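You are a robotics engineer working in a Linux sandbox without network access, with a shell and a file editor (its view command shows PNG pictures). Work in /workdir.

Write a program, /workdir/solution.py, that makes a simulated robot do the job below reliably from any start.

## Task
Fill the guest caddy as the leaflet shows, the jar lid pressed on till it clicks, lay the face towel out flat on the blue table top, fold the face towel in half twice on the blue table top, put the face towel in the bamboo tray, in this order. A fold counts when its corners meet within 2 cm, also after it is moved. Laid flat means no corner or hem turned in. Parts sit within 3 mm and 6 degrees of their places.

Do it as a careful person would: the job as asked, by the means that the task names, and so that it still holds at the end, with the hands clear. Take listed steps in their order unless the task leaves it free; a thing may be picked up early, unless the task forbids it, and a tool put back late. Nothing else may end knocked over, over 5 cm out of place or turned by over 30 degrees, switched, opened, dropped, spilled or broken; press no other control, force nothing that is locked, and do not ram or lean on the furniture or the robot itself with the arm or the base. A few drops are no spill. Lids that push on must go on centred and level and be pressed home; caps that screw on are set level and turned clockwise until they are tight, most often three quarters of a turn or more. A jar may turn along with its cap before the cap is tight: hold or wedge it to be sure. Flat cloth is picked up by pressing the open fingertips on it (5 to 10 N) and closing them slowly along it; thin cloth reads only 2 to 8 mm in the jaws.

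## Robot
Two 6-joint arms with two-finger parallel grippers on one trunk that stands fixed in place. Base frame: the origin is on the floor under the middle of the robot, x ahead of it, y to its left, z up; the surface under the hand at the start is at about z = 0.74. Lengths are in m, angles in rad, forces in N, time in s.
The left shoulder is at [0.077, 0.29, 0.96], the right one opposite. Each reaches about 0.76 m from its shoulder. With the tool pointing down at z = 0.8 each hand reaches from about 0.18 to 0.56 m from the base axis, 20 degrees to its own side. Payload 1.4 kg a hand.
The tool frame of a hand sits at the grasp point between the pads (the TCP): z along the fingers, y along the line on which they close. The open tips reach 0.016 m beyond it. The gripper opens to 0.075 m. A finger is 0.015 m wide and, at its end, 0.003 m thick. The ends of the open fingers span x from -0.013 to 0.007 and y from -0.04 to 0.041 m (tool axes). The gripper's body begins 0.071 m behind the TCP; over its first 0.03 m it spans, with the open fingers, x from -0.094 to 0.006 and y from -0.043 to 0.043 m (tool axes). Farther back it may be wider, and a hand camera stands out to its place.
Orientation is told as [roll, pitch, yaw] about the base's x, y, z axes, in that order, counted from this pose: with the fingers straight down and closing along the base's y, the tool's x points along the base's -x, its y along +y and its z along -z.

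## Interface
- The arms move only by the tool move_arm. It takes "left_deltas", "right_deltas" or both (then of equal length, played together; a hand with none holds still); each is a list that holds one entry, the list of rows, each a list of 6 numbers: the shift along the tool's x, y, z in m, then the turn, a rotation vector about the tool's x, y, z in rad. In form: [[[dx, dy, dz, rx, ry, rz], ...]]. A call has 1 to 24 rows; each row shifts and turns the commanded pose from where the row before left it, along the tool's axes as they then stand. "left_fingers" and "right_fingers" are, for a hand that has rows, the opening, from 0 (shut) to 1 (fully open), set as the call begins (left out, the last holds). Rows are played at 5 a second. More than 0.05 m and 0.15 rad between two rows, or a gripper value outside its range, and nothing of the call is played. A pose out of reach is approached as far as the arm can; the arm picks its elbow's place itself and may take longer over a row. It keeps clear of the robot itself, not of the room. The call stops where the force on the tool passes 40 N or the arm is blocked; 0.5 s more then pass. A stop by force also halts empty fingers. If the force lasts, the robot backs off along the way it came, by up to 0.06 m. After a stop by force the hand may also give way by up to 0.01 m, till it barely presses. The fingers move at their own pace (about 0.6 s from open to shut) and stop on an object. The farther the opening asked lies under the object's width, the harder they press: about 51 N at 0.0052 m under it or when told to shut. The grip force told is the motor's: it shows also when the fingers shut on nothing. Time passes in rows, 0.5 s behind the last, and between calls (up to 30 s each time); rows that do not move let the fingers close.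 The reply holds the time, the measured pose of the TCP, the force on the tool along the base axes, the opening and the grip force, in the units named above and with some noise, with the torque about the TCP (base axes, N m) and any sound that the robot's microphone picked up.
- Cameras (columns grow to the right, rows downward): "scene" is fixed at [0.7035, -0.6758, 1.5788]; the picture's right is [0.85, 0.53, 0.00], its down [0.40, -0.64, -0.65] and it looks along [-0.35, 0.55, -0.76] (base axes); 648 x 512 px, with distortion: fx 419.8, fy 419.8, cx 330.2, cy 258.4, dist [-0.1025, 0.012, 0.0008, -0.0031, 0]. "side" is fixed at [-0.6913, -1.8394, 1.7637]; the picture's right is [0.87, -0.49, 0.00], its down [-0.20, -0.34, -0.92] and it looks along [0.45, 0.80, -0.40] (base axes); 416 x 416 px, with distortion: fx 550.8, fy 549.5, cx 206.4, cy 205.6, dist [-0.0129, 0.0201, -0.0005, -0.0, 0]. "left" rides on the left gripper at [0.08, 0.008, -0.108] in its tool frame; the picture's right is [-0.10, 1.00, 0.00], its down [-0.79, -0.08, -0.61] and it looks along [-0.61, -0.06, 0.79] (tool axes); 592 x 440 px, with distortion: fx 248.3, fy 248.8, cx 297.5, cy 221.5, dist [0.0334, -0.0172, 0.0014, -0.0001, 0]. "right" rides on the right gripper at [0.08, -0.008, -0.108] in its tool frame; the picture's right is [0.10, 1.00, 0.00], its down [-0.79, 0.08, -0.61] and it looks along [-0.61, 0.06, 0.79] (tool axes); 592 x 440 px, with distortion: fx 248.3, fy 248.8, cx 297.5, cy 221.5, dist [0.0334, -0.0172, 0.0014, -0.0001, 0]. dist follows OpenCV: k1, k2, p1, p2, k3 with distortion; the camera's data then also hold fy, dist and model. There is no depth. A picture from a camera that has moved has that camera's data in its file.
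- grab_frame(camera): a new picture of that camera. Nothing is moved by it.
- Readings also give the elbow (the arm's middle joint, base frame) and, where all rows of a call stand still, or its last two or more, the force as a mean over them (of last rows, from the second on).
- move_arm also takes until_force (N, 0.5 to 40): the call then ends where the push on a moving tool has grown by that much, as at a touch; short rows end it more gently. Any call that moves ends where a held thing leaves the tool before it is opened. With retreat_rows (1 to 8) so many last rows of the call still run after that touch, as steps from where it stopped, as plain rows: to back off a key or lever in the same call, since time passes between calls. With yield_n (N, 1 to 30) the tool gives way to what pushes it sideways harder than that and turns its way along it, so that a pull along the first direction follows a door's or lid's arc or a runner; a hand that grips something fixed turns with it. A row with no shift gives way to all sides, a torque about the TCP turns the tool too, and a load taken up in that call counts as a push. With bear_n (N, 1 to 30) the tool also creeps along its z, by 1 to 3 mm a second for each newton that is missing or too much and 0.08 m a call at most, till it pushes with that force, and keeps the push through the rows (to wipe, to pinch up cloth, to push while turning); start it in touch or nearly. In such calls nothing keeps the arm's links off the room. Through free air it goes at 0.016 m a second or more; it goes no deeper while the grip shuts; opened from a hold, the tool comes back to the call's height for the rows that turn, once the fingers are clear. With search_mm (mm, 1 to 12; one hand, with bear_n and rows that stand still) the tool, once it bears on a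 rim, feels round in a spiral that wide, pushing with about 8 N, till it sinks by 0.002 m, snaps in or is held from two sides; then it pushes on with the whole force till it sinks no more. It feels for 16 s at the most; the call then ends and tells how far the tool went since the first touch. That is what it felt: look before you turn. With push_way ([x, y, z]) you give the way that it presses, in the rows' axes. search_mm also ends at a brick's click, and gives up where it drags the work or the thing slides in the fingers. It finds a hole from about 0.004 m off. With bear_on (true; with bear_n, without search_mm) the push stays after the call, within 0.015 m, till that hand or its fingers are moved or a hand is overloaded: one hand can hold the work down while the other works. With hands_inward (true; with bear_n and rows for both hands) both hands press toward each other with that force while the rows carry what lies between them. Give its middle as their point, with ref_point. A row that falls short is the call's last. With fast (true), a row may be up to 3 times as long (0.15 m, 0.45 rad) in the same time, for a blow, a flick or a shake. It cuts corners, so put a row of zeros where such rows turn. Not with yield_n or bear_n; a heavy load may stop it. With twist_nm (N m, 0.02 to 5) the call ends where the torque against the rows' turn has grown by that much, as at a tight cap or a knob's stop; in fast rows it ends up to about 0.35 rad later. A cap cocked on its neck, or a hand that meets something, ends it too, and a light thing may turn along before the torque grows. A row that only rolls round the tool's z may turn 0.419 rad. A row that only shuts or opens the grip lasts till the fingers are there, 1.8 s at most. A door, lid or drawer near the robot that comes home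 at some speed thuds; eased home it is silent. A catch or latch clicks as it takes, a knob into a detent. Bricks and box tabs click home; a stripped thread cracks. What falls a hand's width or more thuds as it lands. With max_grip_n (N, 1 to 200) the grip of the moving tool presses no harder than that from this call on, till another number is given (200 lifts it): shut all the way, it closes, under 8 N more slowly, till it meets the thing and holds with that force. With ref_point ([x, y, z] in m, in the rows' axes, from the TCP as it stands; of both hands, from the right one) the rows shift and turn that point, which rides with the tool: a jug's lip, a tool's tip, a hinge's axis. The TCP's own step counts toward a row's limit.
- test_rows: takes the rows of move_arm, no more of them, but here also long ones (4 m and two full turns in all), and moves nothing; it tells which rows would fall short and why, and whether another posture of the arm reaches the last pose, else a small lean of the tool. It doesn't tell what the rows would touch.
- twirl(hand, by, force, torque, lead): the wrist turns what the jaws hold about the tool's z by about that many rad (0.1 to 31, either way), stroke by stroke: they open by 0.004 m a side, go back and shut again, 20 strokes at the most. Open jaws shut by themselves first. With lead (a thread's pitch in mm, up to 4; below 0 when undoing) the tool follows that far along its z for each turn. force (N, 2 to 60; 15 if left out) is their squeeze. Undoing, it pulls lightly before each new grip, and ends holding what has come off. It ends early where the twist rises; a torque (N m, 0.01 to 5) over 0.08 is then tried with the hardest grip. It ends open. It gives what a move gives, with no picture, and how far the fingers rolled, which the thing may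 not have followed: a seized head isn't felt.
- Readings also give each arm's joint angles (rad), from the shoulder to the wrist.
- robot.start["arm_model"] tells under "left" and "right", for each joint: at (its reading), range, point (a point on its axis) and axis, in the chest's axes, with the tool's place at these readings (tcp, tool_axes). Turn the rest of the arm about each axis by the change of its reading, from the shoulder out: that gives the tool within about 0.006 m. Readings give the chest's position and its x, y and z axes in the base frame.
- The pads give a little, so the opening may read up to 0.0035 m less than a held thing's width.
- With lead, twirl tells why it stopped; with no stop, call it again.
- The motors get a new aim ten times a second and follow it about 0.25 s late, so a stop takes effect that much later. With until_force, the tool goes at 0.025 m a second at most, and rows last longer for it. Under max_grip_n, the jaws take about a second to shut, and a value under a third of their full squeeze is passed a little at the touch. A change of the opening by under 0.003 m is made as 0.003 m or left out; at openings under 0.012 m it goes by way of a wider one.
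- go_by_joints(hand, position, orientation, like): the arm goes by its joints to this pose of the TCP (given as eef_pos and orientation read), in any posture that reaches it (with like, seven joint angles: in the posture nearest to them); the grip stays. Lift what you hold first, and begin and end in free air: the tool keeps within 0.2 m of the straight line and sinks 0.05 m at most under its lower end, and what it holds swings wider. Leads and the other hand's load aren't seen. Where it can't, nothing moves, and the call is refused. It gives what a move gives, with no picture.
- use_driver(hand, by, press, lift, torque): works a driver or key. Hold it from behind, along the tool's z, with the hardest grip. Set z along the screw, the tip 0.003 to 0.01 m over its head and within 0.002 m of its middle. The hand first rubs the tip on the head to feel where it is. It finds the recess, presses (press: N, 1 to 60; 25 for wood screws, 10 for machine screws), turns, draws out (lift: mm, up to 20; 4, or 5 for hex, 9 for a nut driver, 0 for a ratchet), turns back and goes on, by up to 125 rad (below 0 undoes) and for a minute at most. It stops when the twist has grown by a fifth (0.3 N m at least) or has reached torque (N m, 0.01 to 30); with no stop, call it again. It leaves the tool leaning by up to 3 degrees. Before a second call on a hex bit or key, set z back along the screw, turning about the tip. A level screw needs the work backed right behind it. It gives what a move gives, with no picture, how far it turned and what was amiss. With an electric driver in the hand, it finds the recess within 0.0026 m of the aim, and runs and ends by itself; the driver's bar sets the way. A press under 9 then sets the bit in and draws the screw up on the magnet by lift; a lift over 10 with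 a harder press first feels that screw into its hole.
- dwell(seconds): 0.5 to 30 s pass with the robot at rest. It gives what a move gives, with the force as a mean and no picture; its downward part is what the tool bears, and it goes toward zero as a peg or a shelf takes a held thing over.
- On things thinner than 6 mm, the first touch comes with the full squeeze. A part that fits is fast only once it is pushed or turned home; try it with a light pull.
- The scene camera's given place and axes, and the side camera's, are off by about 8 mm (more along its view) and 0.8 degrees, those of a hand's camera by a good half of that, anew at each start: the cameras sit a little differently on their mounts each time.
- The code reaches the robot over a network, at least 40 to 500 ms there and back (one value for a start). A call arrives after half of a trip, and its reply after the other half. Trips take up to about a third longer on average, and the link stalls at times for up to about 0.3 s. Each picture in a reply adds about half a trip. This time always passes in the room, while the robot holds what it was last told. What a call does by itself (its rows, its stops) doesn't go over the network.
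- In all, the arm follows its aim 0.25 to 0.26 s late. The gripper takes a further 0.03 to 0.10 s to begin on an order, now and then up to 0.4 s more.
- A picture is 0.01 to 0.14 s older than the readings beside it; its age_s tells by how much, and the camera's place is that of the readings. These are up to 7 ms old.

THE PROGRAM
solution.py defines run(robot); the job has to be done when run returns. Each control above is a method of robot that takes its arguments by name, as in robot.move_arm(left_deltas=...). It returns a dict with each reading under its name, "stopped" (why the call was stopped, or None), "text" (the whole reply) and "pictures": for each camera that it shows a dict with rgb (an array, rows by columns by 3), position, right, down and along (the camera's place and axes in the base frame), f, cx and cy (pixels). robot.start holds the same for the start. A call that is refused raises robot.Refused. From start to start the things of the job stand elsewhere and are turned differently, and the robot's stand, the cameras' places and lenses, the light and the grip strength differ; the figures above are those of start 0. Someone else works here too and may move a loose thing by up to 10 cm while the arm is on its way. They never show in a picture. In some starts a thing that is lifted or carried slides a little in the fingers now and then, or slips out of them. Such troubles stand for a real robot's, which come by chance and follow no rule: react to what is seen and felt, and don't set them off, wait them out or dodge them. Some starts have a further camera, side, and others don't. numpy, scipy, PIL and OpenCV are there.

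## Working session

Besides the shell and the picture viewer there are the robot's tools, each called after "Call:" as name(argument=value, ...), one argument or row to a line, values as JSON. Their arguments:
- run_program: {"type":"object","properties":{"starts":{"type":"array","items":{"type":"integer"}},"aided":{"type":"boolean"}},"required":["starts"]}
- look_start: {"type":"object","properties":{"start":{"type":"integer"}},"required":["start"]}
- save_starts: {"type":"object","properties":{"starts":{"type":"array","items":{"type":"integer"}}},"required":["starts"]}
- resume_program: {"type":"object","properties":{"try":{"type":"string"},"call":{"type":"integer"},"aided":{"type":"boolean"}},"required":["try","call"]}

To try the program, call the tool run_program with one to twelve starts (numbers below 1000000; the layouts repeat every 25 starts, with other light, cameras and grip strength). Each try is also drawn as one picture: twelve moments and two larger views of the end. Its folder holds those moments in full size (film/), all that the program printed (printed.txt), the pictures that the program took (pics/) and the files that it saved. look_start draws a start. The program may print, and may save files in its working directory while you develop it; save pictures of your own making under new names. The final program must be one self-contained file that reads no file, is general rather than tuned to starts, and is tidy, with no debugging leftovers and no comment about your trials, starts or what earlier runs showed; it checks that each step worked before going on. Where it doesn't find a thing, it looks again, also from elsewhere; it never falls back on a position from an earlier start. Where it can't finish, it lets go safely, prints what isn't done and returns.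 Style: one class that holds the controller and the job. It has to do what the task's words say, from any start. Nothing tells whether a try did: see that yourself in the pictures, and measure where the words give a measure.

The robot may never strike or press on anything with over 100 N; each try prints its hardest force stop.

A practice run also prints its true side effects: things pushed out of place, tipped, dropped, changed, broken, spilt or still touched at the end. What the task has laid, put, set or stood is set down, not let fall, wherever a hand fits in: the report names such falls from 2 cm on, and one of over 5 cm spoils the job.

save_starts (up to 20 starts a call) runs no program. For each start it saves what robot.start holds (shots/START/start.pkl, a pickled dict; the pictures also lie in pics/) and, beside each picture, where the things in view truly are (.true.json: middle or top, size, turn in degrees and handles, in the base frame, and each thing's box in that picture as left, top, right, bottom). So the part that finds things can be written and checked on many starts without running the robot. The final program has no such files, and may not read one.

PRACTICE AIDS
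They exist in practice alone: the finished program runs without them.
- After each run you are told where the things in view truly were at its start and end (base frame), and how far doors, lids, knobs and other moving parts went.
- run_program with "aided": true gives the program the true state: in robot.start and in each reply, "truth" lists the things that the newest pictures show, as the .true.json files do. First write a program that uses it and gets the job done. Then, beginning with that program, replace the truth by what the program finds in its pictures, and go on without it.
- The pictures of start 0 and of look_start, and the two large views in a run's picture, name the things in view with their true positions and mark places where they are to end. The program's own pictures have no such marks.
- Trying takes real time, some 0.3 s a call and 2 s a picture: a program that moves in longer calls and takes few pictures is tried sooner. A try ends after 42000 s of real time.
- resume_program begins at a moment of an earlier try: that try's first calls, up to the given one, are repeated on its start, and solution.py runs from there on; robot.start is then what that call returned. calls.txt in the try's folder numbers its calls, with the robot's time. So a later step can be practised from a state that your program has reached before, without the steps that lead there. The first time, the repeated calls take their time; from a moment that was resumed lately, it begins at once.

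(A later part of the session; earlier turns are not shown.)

```bash
cd /workdir; cat src/30_vision.py; cat src/37_body.py
```

```text
# ---------------------------------------------------------------------------- pictures

def make_view(picture):
    """A picture with its lens and its camera's place; axes holds right, down and along as rows."""
    axes = np.array([picture["right"], picture["down"], picture["along"]], float)
    matrix = np.array([[picture["f"], 0.0, picture["cx"]],
                       [0.0, picture.get("fy", picture["f"]), picture["cy"]], [0.0, 0.0, 1.0]])
    return Record(rgb=np.asarray(picture["rgb"], np.float32), matrix=matrix,
                  dist=np.array(picture.get("dist", np.zeros(5)), float),
                  place=np.array(picture["position"], float), axes=rot(rotvec(axes)), masks={})


def project(view, points):
    local = (points - view.place) @ view.axes.T
    depth = np.maximum(local[..., 2], norm(local[..., :2]) / 8 + 1e-6)
    x, y = local[..., 0] / depth, local[..., 1] / depth
    k1, k2, p1, p2, k3 = view.dist
    r2 = np.minimum(x * x + y * y, 2.6)
    radial = 1 + r2 * (k1 + r2 * (k2 + r2 * k3))
    xy = np.stack([x * radial + 2 * p1 * x * y + p2 * (r2 + 2 * x * x),
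                   y * radial + 2 * p2 * x * y + p1 * (r2 + 2 * y * y)], -1)
    return xy * np.diag(view.matrix)[:2] + view.matrix[:2, 2]


def on_plane(view, pixels, z):
    """Where the rays through the pixels meet the level z."""
    xy = cv2.undistortPoints(np.array(pixels, float).reshape(-1, 1, 2), view.matrix, view.dist)
    rays = np.column_stack([xy[:, 0], np.ones(len(xy))]) @ view.axes
    return view.place + rays * ((z - view.place[2]) / np.minimum(rays[:, 2:], -1e-3))


def sample(image, pixels, outside=0.0):
    """The image at the given places, an array of shape (n, 2) or (n, m, 2)."""
    pixels = np.asarray(pixels, np.float32)
    grid = pixels.reshape(len(pixels), -1, 2)
    values = cv2.remap(image, grid[..., 0], grid[..., 1], cv2.INTER_LINEAR,
                       borderMode=cv2.BORDER_CONSTANT, borderValue=(outside,) * 3)
    return values.reshape(pixels.shape[:-1] + image.shape[2:])


def in_picture(view, pixels, border=3):
    size = np.array(view.rgb.shape[1::-1])
    return ((pixels >= border) & (pixels < size - border)).all(-1)


def glare(view):
    """The share of the picture's upper half that is overexposed."""
    return (view.rgb[:len(view.rgb) // 2, :, 1] > 250).mean()


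def table_colour(view):
    """The colour of the table top in this picture, or None where too little of it shows."""
    grid = np.mgrid[0.3:0.6:0.006, -0.45:0.5:0.006].reshape(2, -1).T
    pixels = project(view, np.column_stack([grid, np.full(len(grid), TABLE)]))
    pixels = pixels[in_picture(view, pixels) & (sample(view.own, pixels) == 0)]
    if len(pixels) < 300:
        return None
    colours = sample(cv2.blur(view.rgb, (3, 3)), pixels) + 4
    chroma = np.log(colours[:, [0, 2]] / colours[:, [1]])
    bluish = (chroma[:, 1] - chroma[:, 0] > -0.08) & (chroma[:, 0] > -0.35) \
        & (chroma[:, 0] < 0.12) & (chroma[:, 1] < 0.25) & (colours[:, 1] > 75)
    if bluish.sum() < max(250, 0.3 * len(pixels)):
        return None
    middle = np.median(chroma[bluish], 0)
    return np.median(colours[bluish & (norm(chroma - middle) < 0.06)], 0)


def balance(view, table):
    """Gives the view its colours as counted from the table's, and marks what is dark grey."""
    logs = np.log((cv2.GaussianBlur(view.rgb, (0, 0), 0.9) + 4) / table.astype(np.float32))
    view.red, view.blue = logs[..., 0] - logs[..., 1], logs[..., 2] - logs[..., 1]
    view.light = logs[..., 1]
    grey = (np.abs(view.red - 0.1) < 0.2) & (np.abs(view.blue + 0.12) < 0.22)
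    dark = (grey & (view.light < -0.75)).astype(np.uint8)
    view.dark = cv2.morphologyEx(dark, cv2.MORPH_OPEN, np.ones((3, 3), np.uint8))


def colour_mask(view, colours):
    """How well each pixel agrees with one of the colours, from 0 to 1."""
    for colour in colours:
        if colour not in view.masks:
            red, blue, red_spread, blue_spread = COLOURS[colour]
            redder, bluer = view.red - red, view.blue - blue
            if colour in ("wood", "towel", "white"):
                # Channels at their limit make warm colours look greyer than they are.
                redder -= np.minimum(redder, 0.0) * (view.rgb[..., 0] > 248)
                bluer -= np.clip(bluer, 0.0, 0.22) * (view.rgb[..., 1] > 250)
            far = (redder / red_spread) ** 2 + (bluer / blue_spread) ** 2
            view.masks[colour] = ((1 - view.dark) / (1 + far ** 3)).astype(np.float32)
    return np.maximum.reduce([view.masks[colour] for colour in colours])


def draw_bodies(canvas, view, bodies, p, axes, corner=(0, 0)):
    for body in bodies:
        hull = cv2.convexHull((project(view, body @ axes.T + p) - corner).astype(np.float32))
        cv2.fillConvexPoly(canvas, np.round(hull * 8).astype(np.int32), 1, shift=3)


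def hidden_by(view, things, grow=3):
    """Mask of the hand and of the things, each given as (name, place, axes)."""
    canvas = view.own.copy()
    for name, p, axes in things:
        draw_bodies(canvas, view, SHAPES[name].bodies, p, axes)
    return cv2.dilate(canvas, np.ones((2 * grow + 1,) * 2, np.uint8))


def own_colours(view, name, p, axes, hidden):
    """Like colour_mask, for the colours that tell a thing near this pose from its surroundings."""
    canvas = np.zeros_like(hidden)
    draw_bodies(canvas, view, SHAPES[name].bodies, p, axes)
    core = cv2.erode(canvas, np.ones((11, 11), np.uint8))
    near, far = (cv2.dilate(canvas, np.ones((size, size), np.uint8)) for size in (7, 41))
    bins = tuple(np.clip(values / step + 24, 0, 47).astype(int)
                 for values, step in ((view.red, 0.04), (view.blue, 0.05), (view.light, 0.2)))
    counts = np.zeros((2, 48, 48, 48), np.float32)
    for count, region in zip(counts, (core, far - near)):
        np.add.at(count, tuple(values[region > hidden] for values in bins), 1.0)
    inside, outside = gaussian_filter(counts, (0.0, 0.7, 0.7, 0.7))
    return (inside / (inside + outside + 0.3))[bins]


def overlap(view, name, mask, hidden, p, axes):
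    """How well the thing at this pose covers the mask (1 at best), and how much of it shows."""
    pixels = project(view, np.vstack(SHAPES[name].bodies) @ axes.T + p)
    low, high = np.floor(pixels.min(0)).astype(int) - 6, np.ceil(pixels.max(0)).astype(int) + 7
    first, last = np.maximum(low, 0), np.minimum(high, mask.shape[::-1])
    if (last - first < 8).any():
        return -1.0, 0.0
    canvas = np.zeros((last - first)[::-1], np.uint8)
    draw_bodies(canvas, view, SHAPES[name].bodies, p, axes, first)
    window = np.s_[first[1]:last[1], first[0]:last[0]]
    free = 1 - hidden[window]
    inside = (canvas & free).astype(bool)
    around = (cv2.dilate(canvas, np.ones((9, 9), np.uint8)) & free).astype(bool) & ~inside
    area = cv2.contourArea(cv2.convexHull(pixels.astype(np.float32)))
    shown = inside.sum() / max(area, canvas.sum(), 1.0)
    if shown < 0.3 or around.sum() < 10:
        return -1.0, shown
    return float(mask[window][inside].mean() - mask[window][around].mean()), shown


def locate(view, name, seeds, hidden, z=TABLE, tilt=0.0):
    """The pose near one of the seeds (x, y, yaw) at which the thing fits best."""
    mask = colour_mask(view, SHAPES[name].colours)
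    lever = SHAPES[name].size[:2].max()
    moves = np.diag([1.0, 1.0, 1.0 / lever])[:3 if SHAPES[name].period or tilt else 2]

    def score(pose):
        thing = posed(name, pose, z, tilt)
        value, shown = overlap(view, name, mask, hidden, thing.p, thing.axes)
        return value - 0.3 * max(0.0, 0.8 - shown)

    def climb(value, pose, steps):
        for step in steps:
            for _ in range(8):
                tries = [pose + sign * step * move for move in moves for sign in (1, -1)]
                values = [score(other) for other in tries]
                if max(values) <= value:
                    break
                value, pose = max(values), tries[int(np.argmax(values))]
        return value, pose

    found = sorted(((score(seed), seed) for seed in np.array(seeds, float)), key=lambda f: -f[0])
    found = [climb(*f, (0.012, 0.006)) for f in found[:4] if f[0] > -0.9]
    if not found:
        return None
    value, pose = climb(*max(found, key=lambda f: f[0]), (0.003, 0.0015))
    return Record(**vars(posed(name, pose, z, tilt)), seed=pose, score=value)


def blob_seeds(view, name, hidden, allowed, z=TABLE, tilt=0.0):
    """Poses worth trying for a thing: the thick spots of its colour at allowed places."""
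    model = SHAPES[name]
    mask = (colour_mask(view, model.colours[:1]) > 0.5) & (hidden == 0)
    mask = cv2.morphologyEx(mask.astype(np.uint8), cv2.MORPH_OPEN, np.ones((3, 3), np.uint8))
    count, _, stats, middles = cv2.connectedComponentsWithStats(mask)
    pixels = [middles[i] for i in range(1, count) if stats[i, cv2.CC_STAT_AREA] > 25]
    depth = cv2.distanceTransform(mask, cv2.DIST_L2, 3)
    peaks = np.argwhere((depth > 3) & (depth >= cv2.dilate(depth, np.ones((13, 13)))))[:, ::-1]
    pixels += list(peaks[np.unique(peaks // 8, axis=0, return_index=True)[1]])
    if not pixels:
        return []
    yaws = np.arange(0.0, min(model.period or 0.1, np.pi), np.pi / 8)
    if tilt:
        yaws = np.arange(0.0, 2 * np.pi, np.pi / 6)
    places = on_plane(view, pixels, z + model.size[0] * np.sin(tilt) + model.size[2] / 2 * np.cos(tilt))
    return [(x, y, yaw) for x, y, _ in places if allowed(x, y) for yaw in yaws]


def outline(view, name, p, axes):
    """Points on the thing's outline in this view, with the outward way at each in the picture."""
    bodies = [body @ axes.T + p for body in SHAPES[name].bodies]
    flats = [project(view, body).astype(np.float32) for body in bodies]
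    orders = [cv2.convexHull(flat, returnPoints=False).ravel() for flat in flats]
    step = max(0.002, 2.5 * norm(p - view.place) / view.matrix[0, 0])
    points, normals = [], []
    for body, order in zip(bodies, orders):
        where, ways = resampled(body[order], step)
        pixels = project(view, where)
        keep = (where - p) @ axes[:, 2] > SHAPES[name].sunk + 1e-4
        for flat, other in zip(flats, orders):
            if other is not order:
                keep &= [cv2.pointPolygonTest(flat[other], tuple(u), True) < -2 for u in pixels]
        points.append(where[keep])
        normals.append(-turned_left(unit(project(view, where + 1e-4 * ways) - pixels))[keep])
    return np.vstack(points), np.vstack(normals)


def bright_edges(view, name, p, axes):
    """Like outline, for the thing's inner edges; of a recess only the walls that face the view."""
    points, ways = SHAPES[name].edges @ axes.T + p, SHAPES[name].ways @ axes.T
    outward = np.cross(ways, axes[:, 2])
    sight = view.place - points
    facing = (sight * outward).sum(1) > 0.15 * (sight @ axes[:, 2])
    rim = SHAPES[name].edges[:, 2] > SHAPES[name].size[2] - 1e-4
    points, ways = points[facing | rim], ways[facing | rim]
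    return points, turned_left(unit(project(view, points + 1e-4 * ways) - project(view, points)))


def find_edges(view, pixels, normals, span, mask, hidden):
    """How far along each normal the edge lies, and a weight for it.

    With a mask the edge is where that colour ends; without, where the brightness drops.
    """
    steps = np.arange(-span - 3, span + 3.01, 0.5)
    line = pixels[:, None] + steps[:, None] * normals[:, None]
    aside = turned_left(normals)[:, None]
    colours = sum(sample(view.rgb, line + shift * aside) for shift in (-1, 0, 1)) / 3
    drop = (colours[:, 4:-8] + colours[:, 5:-7] - colours[:, 7:-5] - colours[:, 8:-4]) / 2
    if mask is None:
        strength = (drop[..., 0] - 0.3 * drop[..., 2]) / 25
    else:
        share = sample(mask, line)
        ending = np.clip(share[:, :-12] - 0.8 * share[:, 12:], 0, 1)
        strength = ending * norm(drop) / 30 if span <= 3 else share[:, 3:-9] - share[:, 9:-3]
    steps = steps[6:-6]
    best = np.argmax((strength * (1 - 0.3 * (steps / span) ** 2))[:, 1:-1], 1) + 1
    a, b, c = (strength[np.arange(len(best)), best + i] for i in (-1, 0, 1))
    offsets = steps[best] + 0.5 * np.clip(0.5 * (a - c) / np.minimum(a - 2 * b + c, -1e-9), -1, 1)
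    found = pixels + offsets[:, None] * normals
    shown = in_picture(view, found) & (sample(hidden, found, 1) == 0)
    return offsets, np.clip(1.5 * b - 0.15, 0, 1) * shown, shown


def fit_edges(view, edges_at, p, axes, spread, spans, hidden, start=None):
    """Turns and shifts a thing till its edges lie on the picture's.

    edges_at(p, axes, span) lists (points, normals, mask).  spread is the covariance of the turn
    about p and the shift, as known before; start is a nearer pose to begin from.
    """
    prior = np.linalg.inv(spread)
    twist = np.zeros(6) if start is None else \
        np.concatenate([rotvec(start.axes @ axes.T), start.p - p])
    for span in spans:
        here, turned = p + twist[3:], rot(twist[:3]) @ axes
        groups = []
        for points, normals, mask in edges_at(here, turned, span):
            if len(points):
                pixels = project(view, points)
                moved = [np.cross(e, points - here) for e in np.eye(3)] + list(np.eye(3))
                slope = np.column_stack([
                    ((project(view, points + 1e-5 * m) - pixels) * normals).sum(1) / 1e-5
                    for m in moved])
                groups.append((slope, *find_edges(view, pixels, normals, span, mask, hidden)))
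        slope, offsets, weights, shown = (np.concatenate(g) for g in zip(*groups))
        step, noise = np.zeros(6), 0.8 + 0.35 * (span - 2)
        for scale in (1.0, 0.6, 0.4, 0.3, 0.3):
            trust = weights / (1 + ((offsets - slope @ step) / (scale * span)) ** 2) ** 2
            information = prior + slope.T @ (slope * trust[:, None]) / noise ** 2
            step = np.linalg.solve(information,
                                   slope.T @ (trust * offsets) / noise ** 2 - prior @ twist)
        twist = twist + step
    agree = (weights > 0.2) & (np.abs(offsets - slope @ step) < 0.8)
    return Record(p=p + twist[3:], axes=rot(twist[:3]) @ axes, twist=twist,
                  spread=np.linalg.inv(information), count=int(agree.sum()),
                  share=agree.sum() / max(shown.sum(), 1))


def fit_thing(view, name, p, axes, spread, hidden, start=None, mask=None):
    mask = colour_mask(view, SHAPES[name].colours) if mask is None else mask

    def edges_at(here, turned, span):
        if len(SHAPES[name].edges) and span <= 3:
            return [(*bright_edges(view, name, here, turned), None)]
        return [(*outline(view, name, here, turned), mask)]

    return fit_edges(view, edges_at, p, axes, spread, (7, 4, 3, 2, 2), hidden, start)


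def fit_closely(view, name, p, axes, spread, hidden, shifts=(0.0,)):
    """The best fit of a part in a near view, begun at these shifts along the tool's x."""
    fits = []
    for shift in shifts:
        start = Record(p=p + shift * view.tool[:, 0], axes=axes)
        for mask in (None, own_colours(view, name, start.p, axes, hidden)):
            fits.append(fit_thing(view, name, p, axes, spread, hidden, start, mask))
    best = max(fits, key=lambda fit: fit.count)
    fits.append(fit_thing(view, name, p, axes, spread, hidden, best,
                          own_colours(view, name, best.p, best.axes, hidden)))
    return max(fits[::-1], key=lambda fit: fit.count)


def fit_fingers(view, tcp, axes, spread):
    """The pose of the open hand as its own camera sees it."""
    mask = cv2.GaussianBlur(view.dark.astype(np.float32), (0, 0), 0.7)
    fingers = [resampled(line, 0.0012, closed=False)
               for line in (FINGER_LINE, FINGER_LINE[::-1] * [1, -1, 1])]
    where, ways = (np.vstack(part) for part in zip(*fingers))

    def edges_at(here, turned, span):
        points = where @ turned.T + here
        along = project(view, points + 1e-4 * ways @ turned.T) - project(view, points)
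        return [(points, turned_left(unit(along)), mask)]

    return fit_edges(view, edges_at, tcp, axes, spread, (22, 14, 8, 4, 3, 2, 2),
                     np.zeros_like(view.dark))


# ---------------------------------------------------------------------------- keeping clear

TIP = np.array([0.001, 0.0, 0.016])   # middle of the fingers' ends, in the tool frame
PAD = np.array([-0.002, 0.0, 0.016])  # where the pads take a part, at their ends


def block(x, y, z, step=0.018):
    """Points all over a box, given by its ranges."""
    lines = [np.linspace(low, high, int((high - low) / step) + 2) for low, high in (x, y, z)]
    return np.array(list(product(*lines)))


HAND_BODY = np.vstack([
    block((-0.094, 0.007), (-0.046, 0.046), (-0.1, -0.06)),
    block((-0.076, -0.012), (-0.032, 0.032), (-0.22, -0.1), 0.03),
    block((-0.022, 0.022), (-0.03, 0.03), (-0.025, 0.0), 0.015) @ rot([0.0, 0.66, 0.0])
    + [0.08, 0.0, -0.108],
    block((0.0, 0.055), (-0.012, 0.012), (-0.145, -0.115))])
# Cuts through a finger: z, how far its front stands out along -x, and its thickness.
FINGER_CUTS = [(0.016, 0.006, 0.003), (0.008, 0.014, 0.0045), (-0.004, 0.026, 0.007),
               (-0.014, 0.037, 0.011), (-0.024, 0.048, 0.015), (-0.035, 0.062, 0.025),
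               (-0.045, 0.075, 0.035), (-0.06, 0.094, 0.035)]
FINGER = np.vstack([block((-front, 0.008), (0.0, thick), (z, z), 0.01)
                    for z, front, thick in FINGER_CUTS])


def hand_points(p, axes, opening):
    finger = FINGER + [0.0, opening / 2, 0.0]
    return np.vstack([HAND_BODY, finger, finger * [1, -1, 1]]) @ axes.T + p


def hand_mask(view, opening):
    """Where the view's own hand hides the room."""
    canvas, level = np.zeros_like(view.dark), FINGER[:, 2]
    pieces = [FINGER[(level <= low[0]) & (level >= high[0])] + [0.0, opening / 2, 0.0]
              for low, high in zip(FINGER_CUTS, FINGER_CUTS[1:])]
    draw_bodies(canvas, view, pieces + [piece * [1, -1, 1] for piece in pieces]
                + [block((-0.094, 0.007), (-0.075, 0.075), (-0.1, -0.06), 0.2)],
                view.tcp, view.tool)
    thick = cv2.morphologyEx(view.dark, cv2.MORPH_OPEN, np.ones((25, 25), np.uint8))
    thick[:len(thick) // 2] = 0
    return (cv2.dilate(canvas, np.ones((13, 13), np.uint8)) & view.dark
            | cv2.erode(canvas, np.ones((9, 9), np.uint8)) | thick)


def solid(p, axes, size, corner=0.0):
    """A box with rounded upright edges; p is the middle of its foot, size as for a shape."""
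    return Record(middle=p + axes[:, 2] * size[2] / 2, axes=axes, corner=corner,
                  half=np.array([size[0] - corner, size[1] - corner, size[2] / 2]))


def solid_of(name, thing):
    size = SHAPES[name].size
    return solid(thing.p, thing.axes, size, 0.0 if SHAPES[name].period else size[0])


def gaps(points, solids):
    """The least distance from the points to each of the solids; below zero inside it."""
    least = []
    for box in solids:
        out = np.abs((points - box.middle) @ box.axes) - box.half
        aside = norm(np.maximum(out[:, :2], 0)) + np.minimum(out[:, :2].max(1), 0) - box.corner
        out = np.column_stack([aside, out[:, 2]])
        least.append((norm(np.maximum(out, 0)) + np.minimum(out.max(1), 0)).min())
    return np.array(least or [np.inf])


def body_gap(arm, q, opening):
    """The gap between a hand and the robot's stand, its trunk and its own upper arm."""
    p, axes, joints, _ = forward(arm, q)
    upper = resampled(np.vstack([joints[0] - 0.05 * UP, joints[:3]]), 0.02, closed=False)[0]
    return min(cdist(HAND_BODY @ axes.T + p, upper).min() - 0.055,
               gaps(hand_points(p, axes, opening), [STAND, TRUNK]).min())


def arms_gap(arms, angles, opening):
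    """The gap between the two arms at these joint angles."""
    balls = []
    for hand in HANDS:
        p, axes, joints, _ = forward(arms[hand], angles[hand])
        links, points = resampled(joints[1:], 0.025, closed=False)[0], hand_points(p, axes, opening)
        balls.append((np.vstack([links, points]),
                      np.repeat([0.057, 0.01], [len(links), len(points)])))
    (left, left_radii), (right, right_radii) = balls
    return (cdist(left, right) - left_radii[:, None] - right_radii).min()


STAND = solid(np.array([0.0, 0.0, 0.77]), np.eye(3), (0.166, 0.465, 0.102))
TOP = solid(np.array([0.5, 0.0, TABLE - 0.1]), np.eye(3), (0.5, 1.0, 0.1))
TRUNK = solid(np.array([0.0, 0.0, 0.81]), np.eye(3), (0.065, 0.065, 0.8))


def leaflet_solid(ends, table):
    """The leaflet, which leans back from a lower edge of which this much was seen.  It may go on
    from either end, to its full width or as far as the map does not show bare table."""
    length, way = norm(ends[1] - ends[0]), unit(ends[1] - ends[0])
    more = np.arange(0.0, max(0.42 - length, 0.0) + 0.005, 0.005)[:, None]
    for i, outward in enumerate((-way, way)):
        x, y = ((ends[i] + more * outward - 0.02 * turned_left(way) - PLAN[0, 0]) / 0.001).T
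        bare = map_coordinates(cv2.blur(table, (15, 15)), [x, y], order=0) > 0.6
        ends[i] += more[np.argmax(bare) if bare.any() else -1] * outward
    axes = yawed(heading(way) - np.pi / 2) @ rot([0.0, 0.63, 0.0])
    return solid(at(ends.mean(0), TABLE) + 0.03 * axes[:, 0], axes,
                 (0.03, norm(ends[1] - ends[0]) / 2 + 0.005, 0.33))


def tip_at(tip, axes):
    """The pose that puts the fingers' ends at a place."""
    return tip - axes @ TIP, axes


def raised(pose, height):
    return pose[0] + height * UP, pose[1]


def pose_of(spot):
    return tip_at(spot.tip, tool_axes(*spot.attitude))


def plan_cost(plan):
    return sum(option.cost for option in plan.values())
```

```bash
cd /workdir; cat src/50_core.py src/55_move.py
```

```text
# ---------------------------------------------------------------------------- the controller

# What the filter holds.  For each arm: the lasting and the passing errors of its joint readings,
# the turn and shift of its camera on the mount, and the shift of the whole arm.  Then x, y and
# yaw of the caddy and of the tray.
LASTING = {"left": np.arange(0, 6), "right": np.arange(21, 27)}
PASSING = {"left": np.arange(6, 12), "right": np.arange(27, 33)}
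MOUNT = {"left": np.arange(12, 18), "right": np.arange(33, 39)}
SHIFT = {"left": np.arange(18, 21), "right": np.arange(39, 42)}
LANDMARK = {"caddy": np.arange(42, 45), "tray": np.arange(45, 48)}
PASSING_SPREAD = np.array([0.0015, 0.002, 0.002, 0.002, 0.002, 0.003])

STIFFNESS = np.array([80.0, 80.0, 80.0, 40.0, 10.0, 10.0])   # of the joints, N m per rad
LAG = np.array([0.004, 0.016, 0.009, 0.01, 0.007, 0.007])    # of a joint behind its aim, rad

# Where the hands look from at first: x, y, yaw and pitch.
LOOKOUTS = {
    "left": [(0.38, 0.26, 0.0, 0.25), (0.37, 0.42, 1.2, 0.0), (0.36, 0.2, -1.1, 0.0),
             (0.27, 0.44, 0.1, 0.0)],
    "right": [(0.29, -0.36, 0.0, 0.05), (0.39, -0.42, -0.9, 0.0), (0.38, -0.34, 0.9, 0.0),
              (0.39, -0.08, 0.8, 0.25)]}
PITCHES = (0.0, 0.15, 0.3, 0.45, 0.6, 0.7, -0.2, -0.4, -0.6)


class GuestCaddyJob:
    """The robot's controller, and the job in terms of it."""

    def __init__(self, robot):
        self.robot, self.reading = robot, robot.start
        chest = np.array(robot.start["chest position"])
        self.arms = {hand: chain(robot.start["arm_model"][hand], chest) for hand in HANDS}
        self.aims = {hand: self.angles(hand) for hand in HANDS}
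        self.adrift = set()
        self.sag, self.lag = dict.fromkeys(HANDS, np.zeros(6)), dict.fromkeys(HANDS, LAG)
        self.last_seen = dict(self.aims)
        self.mean, self.spread = np.zeros(48), np.zeros((48, 48))
        self.cameras, self.table = {}, {}
        for hand in HANDS:
            self.reset(LASTING[hand], [0.02, 0.02, 0.025, 0.05, 0.05, 0.05])
            self.reset(SHIFT[hand], [0.003] * 3)
            # Straight ahead of the shoulder the readings put the TCP within millimetres, so the
            # two errors largely cancel there.
            arm = self.arms[hand]
            ahead = reach(arm, at(arm.points[0] + [0.34, 0.0, 0.0], TABLE + 0.06), DOWN)[0]
            tcp, _, *joints = forward(arm, ahead)
            tie = np.eye(len(self.mean))
            tie[np.ix_(SHIFT[hand], LASTING[hand])] = -jacobian(tcp, *joints)[3:]
            self.spread = tie @ self.spread @ tie.T
            self.reset(PASSING[hand], PASSING_SPREAD)
            self.reset(MOUNT[hand], [0.008] * 3 + [0.005] * 3)
            view = make_view(robot.start["pictures"][hand])
            p, axes = self.read_pose(hand)
            self.cameras[hand] = ((view.place - p) @ axes, view.axes @ axes)
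            self.table[hand] = np.array([130.0, 145.0, 160.0])
        self.fingers_seen = set()
        self.things, self.held = {}, {}
        self.seated, self.shifted, self.heard = [], [], []
        self.table_front = self.leaflet = self.heap = None
        self.had_mishap = False
        self.cloth = np.empty((0, 2))
        self.tried = []   # where the towel was taken and let go since it was last shaken out

    # ------------------------------------------------------------------------ where the arms are

    def read_pose(self, hand):
        turn = Rotation.from_euler("xyz", self.reading[hand + "_orientation"])
        return np.array(self.reading[hand + "_eef_pos"]), turn.as_matrix() @ DOWN

    def angles(self, hand, pose=None):
        """The joint angles that go with a pose as it is read, by default the present one."""
        arm = self.arms[hand]
        near = np.array(self.reading[hand + "_joint angles"])[arm.used]
        return inverse(arm, *(pose or self.read_pose(hand)), near, margin=-0.1)[0]

    def true_arm(self, hand):
        """The chain that turns the angles read into the true pose."""
        arm, shift = self.arms[hand], self.mean[SHIFT[hand]]
        zero = arm.zero - self.mean[LASTING[hand]] - self.mean[PASSING[hand]]
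        return Record(**{**vars(arm), "zero": zero, "points": arm.points + shift,
                         "tcp": arm.tcp + shift})

    def pose(self, hand):
        """The TCP and the tool's axes as they truly are."""
        return forward(self.true_arm(hand), self.angles(hand))[:2]

    def reset(self, entries, spread, mean=0.0):
        self.spread[entries, :] = self.spread[:, entries] = 0.0
        self.spread[entries, entries] = np.square(spread)
        self.mean[entries] = mean

    def learn(self, slope, before, fit):
        """Takes a fit into the filter; before is the covariance that the fit began with."""
        gain = self.spread @ slope.T @ np.linalg.inv(before)
        self.mean += gain @ fit.twist
        self.spread -= gain @ (before - fit.spread) @ gain.T
        self.spread = (self.spread + self.spread.T) / 2
        for name, entries in LANDMARK.items():
            if name in self.things:
                x, y, yaw = self.mean[entries]
                self.things[name] = Record(p=np.array([x, y, TABLE]), axes=yawed(yaw))
        self.things.update({name: self.seat(name) for name in self.seated})

    def place_camera(self, view):
        """Gives a hand's view the place that its camera truly had, as far as that is known."""
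        view.tcp, view.tool, *view.joints = forward(self.true_arm(view.hand), view.angles)
        (place, axes), mount = self.cameras[view.hand], self.mean[MOUNT[view.hand]]
        view.place = view.tcp + view.tool @ (place + mount[3:])
        view.axes = axes @ rot(mount[:3]).T @ view.tool.T

    def view_slope(self, view, p, rides=False):
        """How the filter's entries turn and shift a thing at p in the view."""
        slope, hand = np.zeros((6, len(self.mean))), view.hand
        slope[:3, MOUNT[hand][:3]] = slope[3:, MOUNT[hand][3:]] = -view.tool
        slope[3:, MOUNT[hand][:3]] = skew(p - view.place) @ view.tool
        if not rides:
            slope[:, LASTING[hand]] = slope[:, PASSING[hand]] = -jacobian(p, *view.joints)
            slope[3:, SHIFT[hand]] = -np.eye(3)
        return slope

    # ------------------------------------------------------------------------ looking

    def picture(self, hand):
        """A picture from a hand at rest; the best of a few where they come overexposed."""
        views, (place, axes) = [], self.cameras[hand]
        for _ in range(4):
            view = make_view(self.robot.grab_frame(camera=hand)["pictures"][hand])
            tool = view.axes.T @ axes
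            view.hand, view.angles = hand, self.angles(hand, (view.place - tool @ place, tool))
            if np.abs(view.angles - self.angles(hand)).max() > 0.015:
                self.reading, views = self.robot.dwell(seconds=0.7), []
                continue
            views.append(view)
            if glare(view) < 0.12:
                break
        return min(views or [view], key=glare)

    def look(self, hand):
        """A new picture from a hand, with all that it tells of the arm's errors taken in."""
        view = self.picture(hand)
        kept = np.exp(-np.abs(view.angles - self.last_seen[hand]).max() / 0.3)
        entries = PASSING[hand]
        self.mean[entries] *= kept
        self.spread[entries, :] *= kept
        self.spread[:, entries] *= kept
        self.spread[entries, entries] += (1.05 - kept ** 2) * PASSING_SPREAD ** 2
        self.last_seen[hand] = view.angles
        self.place_camera(view)
        balance(view, self.table[hand])
        view.own = hand_mask(view, self.reading[hand + "_opening"])
        colour = table_colour(view)
        self.table[hand] = self.table[hand] if colour is None else colour
        balance(view, self.table[hand])
        if hand not in self.fingers_seen and self.reading[hand + "_opening"] > 0.074:
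            self.see_fingers(view)
        view.own = hand_mask(view, self.reading[hand + "_opening"])
        view.landmarks = [name for name in LANDMARK if self.see_landmark(view, name)]
        return view

    def see_fingers(self, view):
        slope = self.view_slope(view, view.tcp, rides=True)
        before = slope @ self.spread @ slope.T + np.diag([0.004] * 3 + [0.0005] * 3) ** 2
        fit = fit_fingers(view, view.tcp, view.tool, before)
        if fit.share > 0.8:
            self.learn(slope, before, fit)
            self.place_camera(view)
            self.fingers_seen.add(view.hand)

    def covered(self, view, *but):
        """Mask of what hides other things in the view: the robot and the parts."""
        things = [(name, thing.p, thing.axes) for name, thing in self.things.items()
                  if name in SEATS and name not in but and name not in self.held]
        for name, grip in self.held.items():
            if name not in but and grip.hand == view.hand:
                things.append((name, view.tcp + view.tool @ grip.p, view.tool @ grip.axes))
        return hidden_by(view, things)

    def see_landmark(self, view, name):
        """Fits the caddy or the tray where it is known to be; failing that, wherever it shows."""
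        hidden, entries = self.covered(view), LANDMARK[name]
        mask = colour_mask(view, SHAPES[name].colours)
        if name in self.things:
            thing = self.things[name]
            shown = overlap(view, name, mask, hidden, thing.p, thing.axes)[1]
            if shown < 0.12:
                return False
            self.spread[entries, entries] += np.square([0.0002, 0.0002, 0.001])
            found = locate(view, name, [self.mean[entries]], hidden)
            if any(self.fit_landmark(view, name, hidden, start) for start in (found, thing) if start):
                return True
            if shown < 0.3:
                return False
        found = locate(view, name, blob_seeds(view, name, hidden, on_table), hidden)
        if found is None or found.score < 0.45:
            return False
        saved = self.mean.copy(), self.spread.copy(), dict(self.things)
        yaw = wrap(heading(found.axes[:, 0]), min(SHAPES[name].period, np.pi))
        for half_turn in (0.0, np.pi)[:1 + (name == "caddy")]:
            found.axes = yawed(yaw + half_turn)
            self.reset(entries, [0.1, 0.1, 0.3], [*found.p[:2], yaw + half_turn])
            self.things[name] = found
            if self.fit_landmark(view, name, hidden, found, least=130):
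                return True
        self.mean, self.spread, self.things = saved
        return False

    def fit_landmark(self, view, name, hidden, start, least=50):
        thing = self.things[name]
        slope = self.view_slope(view, thing.p)
        slope[[3, 4, 2], LANDMARK[name]] = 1.0
        before = slope @ self.spread @ slope.T + np.diag([0.001] * 3 + [0.0002] * 3) ** 2
        fit = fit_thing(view, name, thing.p, thing.axes, before, hidden, start)
        surprise = fit.twist @ np.linalg.solve(before, fit.twist)
        if fit.share < 0.6 or fit.count < least or surprise > 60:
            return False
        self.learn(slope, before, fit)
        self.place_camera(view)
        return True

    # ------------------------------------------------------------------------ moving

    def play(self, aims, fingers=None, **options):
        """Takes the hands' aims through lists of joint angles, one row each; tells of a stop."""
        aims = {hand: np.array([self.aims[hand], *angles]) for hand, angles in aims.items()}
        while True:
            rows = {hand: self.rows(hand, angles) for hand, angles in aims.items()}
            long = np.any([(norm(r[:, :3]) > 0.048) | (norm(r[:, 3:]) > 0.145)
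                           for r in rows.values()], 0)
            if not long.any():
                break
            i = np.flatnonzero(long)
            aims = {hand: np.insert(q, i + 1, (q[i] + q[i + 1]) / 2, 0) for hand, q in aims.items()}
        for hand, opening in (fingers or {}).items():
            options[hand + "_fingers"] = float(np.clip(opening / OPENING, 0.0, 1.0))
        for first in range(0, len(long), 24):
            for hand in aims:
                options[hand + "_deltas"] = [rows[hand][first:first + 24].tolist()]
            self.reading = self.robot.move_arm(**options)
            self.heard.append(self.reading.get("heard", ""))
            stop = self.reading["stopped"] or next(
                (key for key in self.reading if "out of reach" in key), None)
            for hand in aims:
                self.aims[hand] = aims[hand][:first + 25][-1]
                if stop or "bear_n" in options:
                    self.aims[hand] = self.angles(hand)
                    self.adrift.add(hand)
            if stop:
                break
        return stop

    def rows(self, hand, angles):
        poses = [forward(self.arms[hand], q)[:2] for q in angles]
        return np.array([[*(p2 - p1) @ axes1, *rotvec(axes1.T @ axes2)]
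                         for (p1, axes1), (p2, axes2) in zip(poses, poses[1:])])

    def force(self, hand):
        return np.array(self.reading.get(hand + "_mean force", self.reading[hand + "_wrist_force"]))

    def route(self, hand, poses, counts):
        """Joint angles along even arcs round the shoulder through true poses, in so many steps."""
        arm, angles = self.true_arm(hand), [self.angles(hand)]
        for (p, axes), count in zip(poses, counts):
            begin, (end, miss) = angles[-1], reach(arm, p, axes, 0.02)
            if miss > 0.004:
                raise Trouble(f"the {hand} hand cannot reach {np.round(p, 3)}")
            here, there = (forward(arm, q)[0] - arm.points[0] for q in (begin, end))
            swing = wrap(heading(there) - heading(here))
            for share in np.arange(1, count + 1) / count:
                q = begin + share * (end - begin)
                offset = yawed(share * swing) @ (here + share * (there @ yawed(swing) - here))
                angles.append(inverse(arm, arm.points[0] + offset, forward(arm, q)[1], q, 0.02)[0])
        return np.array(angles)

    def routes(self, paths, step):
        """Routes of equal length for hands that move together."""
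        counts = []
        for hand, poses in paths.items():
            stops = [self.pose(hand), *poses]
            counts.append([max(1.0, norm(p2 - p1) / step, norm(rotvec(axes2 @ axes1.T)) / 0.12)
                           for (p1, axes1), (p2, axes2) in zip(stops, stops[1:])])
        counts = np.ceil(np.max(counts, 0) - 1e-3).astype(int)
        return {hand: self.route(hand, poses, counts) for hand, poses in paths.items()}

    def lead(self, hand, angles):
        """How far the aim has to be ahead of the joints, for their friction, at each of the angles.
        It begins with how far it is ahead now."""
        most = self.lag[hand]
        leads = [np.clip(self.aims[hand] - self.sag[hand] - angles[0], -most, most)]
        for step in np.diff(angles, axis=0):
            leads.append(np.clip(leads[-1] + 4 * step, -most, most))
        return np.array(leads)

    def move(self, paths, step=0.035, press=0.0, rest=0, **options):
        """Moves hands through their lists of true poses.

        With press they then push down with that force; rest adds rows that stand still.
        """
        routes, leads, aims = self.routes(paths, step), {}, {}
        for hand, angles in routes.items():
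            leads[hand] = self.lead(hand, angles)
            aims[hand] = list(angles + self.sag[hand] + leads[hand])[1:]
            if press:
                push = self.give(hand, angles[-1], -press * UP)
                aims[hand] += [aims[hand][-1] + push * share for share in (0.34, 0.67, 1.0)]
            aims[hand] += aims[hand][-1:] * rest
        stop = self.play(aims, **options)
        if not stop and not press and "bear_n" not in options:
            for hand, angles in routes.items():
                self.learn_joints(hand, angles, leads[hand][-1])
        return stop

    def learn_joints(self, hand, angles, lead):
        """Learns from where a free move has ended how the joints sag and lag; or, after a stop,
        where the robot's aim lies."""
        short = angles[-1] - self.angles(hand)
        if hand in self.adrift:
            self.aims[hand] = self.aims[hand] - short
            self.adrift.remove(hand)
            return
        sliding = (np.abs(lead) > 0.95 * self.lag[hand]) & (np.abs(angles[-1] - angles[0]) > 0.01)
        short = np.clip(short, -0.01, 0.01) * sliding
        self.sag[hand] = self.sag[hand] + 0.2 * short
        self.lag[hand] = np.clip(self.lag[hand] + 0.1 * short * np.sign(lead), 0.5 * LAG, 1.6 * LAG)

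    def give(self, hand, q, force):
        """How far the aim has to lie beyond the joints for the tool to push with a force."""
        tcp, _, *joints = forward(self.arms[hand], q)
        return force @ jacobian(tcp, *joints)[3:] / STIFFNESS

    def settle(self, hand, pose, within=0.001, tries=3):
        """Nudges a free hand till its readings put it at the pose."""
        for _ in range(tries):
            p, axes = self.pose(hand)
            if norm((pose[0] - p) * [1, 1, 0.5]) < within and norm(rotvec(pose[1] @ axes.T)) < 0.02:
                break
            q = self.angles(hand)
            wanted = inverse(self.true_arm(hand), *pose, q)[0]
            before, after = self.lead(hand, [q, wanted])
            change = wanted - q + 0.7 * (after - before)
            self.play({hand: [self.aims[hand] + share * change for share in (0.7, 1.0, 1.0)]})

    def go(self, hand, *poses, opening=None, **options):
        fingers = None if opening is None else {hand: opening}
        return self.move({hand: poses}, fingers=fingers, **options)

    def grip(self, openings, rows=3, **options):
        """Opens or shuts fingers while the hands stand still."""
        return self.play({hand: [self.aims[hand]] * rows for hand in openings}, openings, **options)
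```

```bash
cd /workdir; cat src/57_plan.py src/10_geom.py; cat dev/build.sh dev/ed.py dev/last.sh
```

```text
    # ------------------------------------------------------------------------ choosing poses

    def solids(self, *but):
        return [solid_of(name, thing) for name, thing in self.things.items()
                if name not in but and name not in self.held] + [self.leaflet] * bool(self.leaflet)

    def reaches(self, hand, *poses, opening=OPENING):
        """Whether the arm takes these poses with something to spare."""
        arm = self.true_arm(hand)
        for p, axes in poses:
            if norm(p - 0.22 * axes[:, 2] - arm.points[1]) > 0.56:
                return False
            q, miss = reach(arm, p, axes, 0.08)
            if (miss > 5e-4 or body_gap(self.arms[hand], q, opening) < 0.0
                    or inverse(arm, p + 0.012 * unit(p - arm.points[1]), axes, q, 0.08)[1] > 5e-4):
                return False
        return True

    def room(self, hand, pose, opening, rise, solids):
        """The gap that a hand keeps on its way down to a pose; -1 where it cannot get there."""
        poses = [raised(pose, height) for height in {0.0, rise / 2, rise}]
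        least = min(gaps(hand_points(*pose, opening), solids).min() for pose in poses)
        return least if least > 0 and self.reaches(hand, *poses, opening=opening) else -1.0

    def apart(self, poses, opening=OPENING):
        return arms_gap(self.arms, {hand: reach(self.true_arm(hand), *poses[hand])[0]
                                    for hand in HANDS}, opening)

    def bearing(self, hand, p):
        return heading(at(p, 0.0) - self.arms[hand].points[0])

    def lifted(self, hand, pose, level):
        """The pose raised to a level, and drawn in or out as far as the arm needs for that."""
        p, axes = pose
        inward = unit(at(self.arms[hand].points[0] - p, 0.0))
        for pull in sorted(np.arange(-0.08, 0.2, 0.02), key=abs):
            high = at(p, max(p[2], level)) + pull * inward, axes
            if self.reaches(hand, high):
                return high
        return pose

    def leeway(self, paths, opening):
        """By how much moving hands keep farther from things than they should; below 0 if not."""
        routes = self.routes(paths, 0.02)
        arms = {hand: self.true_arm(hand) for hand in HANDS}
        angles, solids, table = {hand: self.angles(hand) for hand in HANDS}, self.solids(), []
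        solids += [self.heap] * bool(self.heap) + [TOP] * bool(self.held)
        for stage in zip(*routes.values()):
            angles.update(zip(routes, stage))
            row = [[arms_gap(self.arms, angles, opening) + 0.01]]
            for hand in routes:
                p, axes, joints, _ = forward(arms[hand], angles[hand])
                points = [hand_points(p, axes, opening)] + [
                    (np.vstack(SHAPES[name].bodies) @ grip.axes.T + grip.p) @ axes.T + p
                    for name, grip in self.held.items() if grip.hand == hand]
                row += [[body_gap(self.arms[hand], angles[hand], opening) + 0.01],
                        gaps(np.vstack(points), solids), gaps(joints[3:], solids) - 0.04]
            table.append(np.concatenate(row))
        wanted = np.minimum(0.02, np.minimum(table[0], table[-1]) - 0.004)
        return (np.array(table) - wanted).min()

    def ways(self, goals):
        """Paths to the goals, the lowest first; a part is rather carried round things than over."""
        yield {hand: [goal] for hand, goal in goals.items()}
        if self.held and list(goals) == ["left"]:
            (p, axes), (end, end_axes) = self.pose("left"), goals["left"]
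            aside = at(turned_left(unit((end - p)[:2])), 0.0)
            for shift, share in product((0.0, 0.05, -0.05, 0.1, -0.1), (0.7, 0.5, 0.3, 0.0)):
                spot = p + share * (end - p) + shift * aside
                turned = rot(share * rotvec(end_axes @ axes.T)) @ axes
                via = [(at(spot, z), turned) for z in (p[2], max(p[2], end[2]))]
                if spot[0] > self.near_edge() + 0.03 and self.reaches("left", *via):
                    yield {"left": [*via, goals["left"]]}
        for level in np.arange(0.8, 1.01, 0.02) if self.held else (0.82, 0.86, 0.9, 0.95, 1.0):
            yield {hand: [self.lifted(hand, pose, level) for pose in (self.pose(hand), goal)] + [goal]
                   for hand, goal in goals.items()}

    def near_edge(self):
        return max(self.table_front or 0.0, STAND.half[0] - 0.02)

    def travel(self, goals, opening=None):
        """Takes hands to their poses by the lowest way that is clear."""
        fingers = None if opening is None else dict.fromkeys(goals, opening)
        width = opening or max(self.reading[hand + "_opening"] for hand in goals)
        for _ in range(2):
            ways = []
            for paths in self.ways(goals):
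                ways.append((self.leeway(paths, width), paths))
                if ways[-1][0] >= 0:
                    break
            leeway, paths = max(ways, key=lambda way: way[0])
            if leeway < -0.012 and len(goals) > 1:
                self.park("left")
                self.travel({"right": goals["right"]}, opening)
                return self.travel({"left": goals["left"]}, opening)
            if leeway < -0.012:
                raise Trouble("no clear way for the " + " and ".join(goals) + " hand")
            stop = self.move(paths, 0.02 if self.held else 0.035, fingers=fingers)
            if not stop or all(norm(self.pose(hand)[0] - goals[hand][0]) < 0.012 for hand in goals):
                return
            if "out of reach" not in stop:
                break
        raise Trouble(stop)

    def vantage(self, hand, points):
        """A pose from which the hand's camera shows most of the points, steeply and from near."""
        place, camera = self.cameras[hand]
        shoulder = self.arms[hand].points[0]
        facing, poses, costs = self.bearing(hand, points.mean(0)), [], []
        spots = np.array([at(shoulder + far * yawed(facing + swing)[:, 0], z) for far, swing, z in product(
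            np.arange(0.2, 0.56, 0.04), (-0.6, -0.3, 0.0, 0.3, 0.6), (0.92, 0.96, 1.0, 1.04, 1.08))])
        for yaw, pitch in product(np.arange(-1.6, 1.61, 0.4), (-0.15, 0.0, 0.15, 0.3, 0.45)):
            axes = tool_axes(facing + yaw, pitch)
            eyes = spots + axes @ place
            rays = points - eyes[:, None]
            x, y, depth = np.moveaxis(rays @ axes @ camera.T, -1, 0)
            x, y = np.abs(x) / np.maximum(depth, 0.01), y / np.maximum(depth, 0.01)
            shown = (x < 1.1) & (np.abs(y) < 0.82) & ((y < -0.15) | (x > np.minimum(0.55 + 0.75 * y, 0.8)))
            cost = 3 * (1 - shown.mean(1)) + (norm(rays[..., :2]) / -rays[..., 2]).mean(1) \
                + norm(rays).mean(1)
            poses += [(spot, axes) for spot in spots]
            costs += list(np.where(eyes[:, 0] > STAND.half[0] + 0.01, cost, np.inf))
        return next(poses[i] for i in np.argsort(costs)
                    if self.room(hand, poses[i], OPENING, 0.0, self.solids()) > 0.025)

    def rest_pose(self, hand):
        return np.array([0.29, SIDE[hand] * 0.42, 0.99]), tool_axes(SIDE[hand] * 0.3, 0.05)

    def park(self, *hands):
        """Takes empty hands out to their own sides."""
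        goals = {hand: self.rest_pose(hand) for hand in hands
                 if norm(self.pose(hand)[0] - self.rest_pose(hand)[0]) > 0.03}
        if goals:
            if arms_gap(self.arms, {hand: self.angles(hand) for hand in HANDS}, OPENING) < 0.025:
                self.move({hand: [self.lifted(hand, (p + [0.0, SIDE[hand] * aside, 0.0], axes), 0.87)
                                  for aside in (0.0, 0.03)]
                           for hand in HANDS for p, axes in [self.pose(hand)]}, step=0.015)
            self.travel(goals, OPENING)


# ---------------------------------------------------------------------------- geometry

DOWN = np.diag([-1.0, 1.0, -1.0])


def rot(vector):
    return cv2.Rodrigues(np.array(vector, float))[0]


def rotvec(matrix):
    return Rotation.from_matrix(matrix).as_rotvec()


def yawed(angle):
    return rot([0.0, 0.0, angle])


def tool_axes(yaw=0.0, pitch=0.0, roll=0.0):
    """Axes of a hand that faces the way of yaw; its fingers point ahead by pitch, left by roll."""
    return yawed(yaw) @ rot([roll, 0.0, 0.0]) @ rot([0.0, -pitch, 0.0]) @ DOWN


def heading(vector):
    return float(np.arctan2(vector[1], vector[0]))


def yaw_of(axes):
    """The way that a hand faces, or that a standing or lying thing points."""
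    return heading(axes[:, 1]) - np.pi / 2


def tilt_of(axes):
    return float(np.arccos(np.clip(axes[2, 2], -1.0, 1.0)))


def tilted(yaw, tilt):
    """Axes of a thing whose top leans the way of yaw."""
    return yawed(yaw) @ rot([0.0, tilt, 0.0])


def wrap(angle, period=2 * np.pi):
    return (angle + period / 2) % period - period / 2


def norm(vector):
    return np.linalg.norm(vector, axis=-1)


def unit(vector):
    return vector / np.maximum(norm(vector), 1e-12)[..., None]


def skew(v):
    return np.array([[0.0, -v[2], v[1]], [v[2], 0.0, -v[0]], [-v[1], v[0], 0.0]])


def at(xy, z):
    return np.array([xy[0], xy[1], z], float)


def turned_left(xy):
    return np.stack([-xy[..., 1], xy[..., 0]], -1)


def ring(half_x, half_y, corner, z, count=32):
    """Points round a rectangle with rounded corners; a circle where all three sizes agree."""
    angles = (np.arange(count) + 0.5) * 2 * np.pi / count
    way = np.column_stack([np.cos(angles), np.sin(angles)])
    xy = np.sign(way) * [half_x - corner, half_y - corner] + corner * way
    return np.column_stack([xy, np.full(count, z)])


def circle(radius, z):
    return ring(radius, radius, radius, z)


def resampled(points, step, closed=True):
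    """Evenly spread points along a polyline, and its direction at each."""
    ends = np.roll(points, -1, 0) if closed else points[1:]
    starts = points[:len(ends)]
    lengths = norm(ends - starts)
    run = np.concatenate([[0.0], np.cumsum(lengths)])
    where = np.arange(step / 2, run[-1], step)
    i = np.searchsorted(run, where, side="right") - 1
    ways = unit(ends - starts)[i]
    return starts[i] + ways * (where - run[i])[:, None], ways


def chain(model, chest):
    """The arm's six joints as lines in the base frame."""
    used = [i for i, axis in enumerate(model["axis"]) if any(axis)]
    return Record(
        used=used, zero=np.array(model["at"])[used], limits=np.array(model["range"])[used],
        points=np.array(model["point"])[used] + chest, axes=unit(np.array(model["axis"])[used]),
        tcp=np.array(model["tcp"]) + chest, tool=rot(rotvec(np.array(model["tool_axes"]).T)))


def forward(arm, q):
    """TCP, tool axes, joint points and joint axes at the angles q."""
    turn, shift = np.eye(3), np.zeros(3)
    points, axes = np.empty((6, 3)), np.empty((6, 3))
    for i in range(6):
        points[i], axes[i] = turn @ arm.points[i] + shift, turn @ arm.axes[i]
        turn = turn @ rot(arm.axes[i] * (q[i] - arm.zero[i]))
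        shift = points[i] - turn @ arm.points[i]
    return turn @ arm.tcp + shift, turn @ arm.tool, points, axes


def jacobian(tcp, points, axes):
    """Turn and shift of the TCP (six rows) for each joint (six columns)."""
    return np.vstack([axes.T, np.cross(axes, tcp - points).T])


def inverse(arm, p, axes, q, margin=0.0):
    """Joint angles for a pose, starting from q, and by how much they miss it."""
    weight = np.array([0.3, 0.3, 0.3, 1.0, 1.0, 1.0])
    low, high = arm.limits[:, 0] + margin, arm.limits[:, 1] - margin
    miss = np.inf
    for _ in range(40):
        tcp, tool, points, lines = forward(arm, q)
        error = weight * np.concatenate([cv2.Rodrigues(axes @ tool.T)[0].ravel(), p - tcp])
        before, miss = miss, norm(error)
        if miss < 5e-5 or abs(before - miss) < 1e-3 * miss:
            break
        slope = weight[:, None] * jacobian(tcp, points, lines)
        step = np.linalg.solve(slope.T @ slope + 1e-4 * np.eye(6), slope.T @ error)
        q = np.clip(q + step * min(1.0, 0.5 / np.abs(step).max()), low, high)
    return q, miss


def reach(arm, p, axes, margin=0.0):
    """Like inverse, from the arm's usual posture turned towards the pose."""
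    swing = heading(p - arm.points[0]) - heading(arm.tcp - arm.points[0])
    q = arm.zero.copy()
    q[0] += swing * arm.axes[0, 2]
    q[5] = wrap(q[5] + (heading(axes[:, 1]) - heading(arm.tool[:, 1]) - swing) * arm.axes[5, 2])
    return inverse(arm, p, axes, q, margin)
#!/bin/bash
# usage: build.sh [experiment files...]; with none: the clean solution
cd /workdir
if [ $# -eq 0 ]; then cat src/*.py > solution.py; else cat src/*.py dev/harness.py "$@" > solution.py; fi
python -m py_compile solution.py && wc -l solution.py
def edit(p,*pairs):
    p='/workdir/'+p; s=open(p).read()
    for pr in pairs:
        if len(pr)==2:
            assert s.count(pr[0])>=1,(p,pr[0]); s=s.replace(*pr)
        else:
            a=s.index(pr[0]); b=s.index(pr[1],a+1) if pr[1] else len(s); s=s[:a]+pr[2]+s[b:]
    open(p,'w').write(s)
#!/bin/bash
cd /workdir; date +%T; d=$(ls -dt runs/* | head -1); echo $d; grep -vE 'settle|grip|near right' $d/log.txt | sed 's/, /,/g' | grep -vE "^  " | cut -c1-150
```

```bash
cd /workdir/dev; python - <<'EOF'
from ed import edit
edit('src/65_parts.py',
('''        thing, solids, pushes = found[looks]''', '''    def insert(self, name):''',
'''        thing, solids, turns = found[looks], self.solids("soap"), []
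        for turn, pitch, lean in product((0.5 * np.pi, -0.5 * np.pi), PITCHES, (0.8, -0.8)):
            poses = [tip_at(thing.p + height * UP, tool_axes(yaw_of(thing.axes) + turn, pitch + more))
                     for height, more in ((0.012, 0.0), (0.02, lean / 2), (0.017, lean))]
            room = min(self.room(hand, pose, OPENING, 0.04, solids) for pose in poses)
            turns.append((min(room, 0.015) - 0.01 * abs(pitch + lean / 2), room, poses))
        _, room, poses = max(turns, key=lambda option: option[0])
        if room < 0.003:
            raise Trouble("no room to lay the soap flat")
        self.travel({hand: raised(poses[0], 0.05)}, OPENING)
        del self.things["soap"]
        self.go(hand, poses[0], step=0.01)
        self.settle(hand, poses[0], 0.002)
        self.grip({hand: 0.0}, max_grip_n=HOLDS["soap"].force)
        self.go(hand, *poses[1:])
        self.grip({hand: OPENING})
        self.go(hand, raised(poses[-1], 0.04), step=0.01)
        return True

'''))
EOF
python rs2.py 081_start822 52 x36r.py "DO='''log(J.lay_soap_flat())'''"; cat x36r.py | head -30
```

```text
def main(robot):
    J = resumed(robot); LIMIT[0] = 100
    exec(DO, globals(), dict(J=J))
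    log('PARTS', [n + in_seat(J, n)[1:] for n in SEATS])
run = tapped(main)
```

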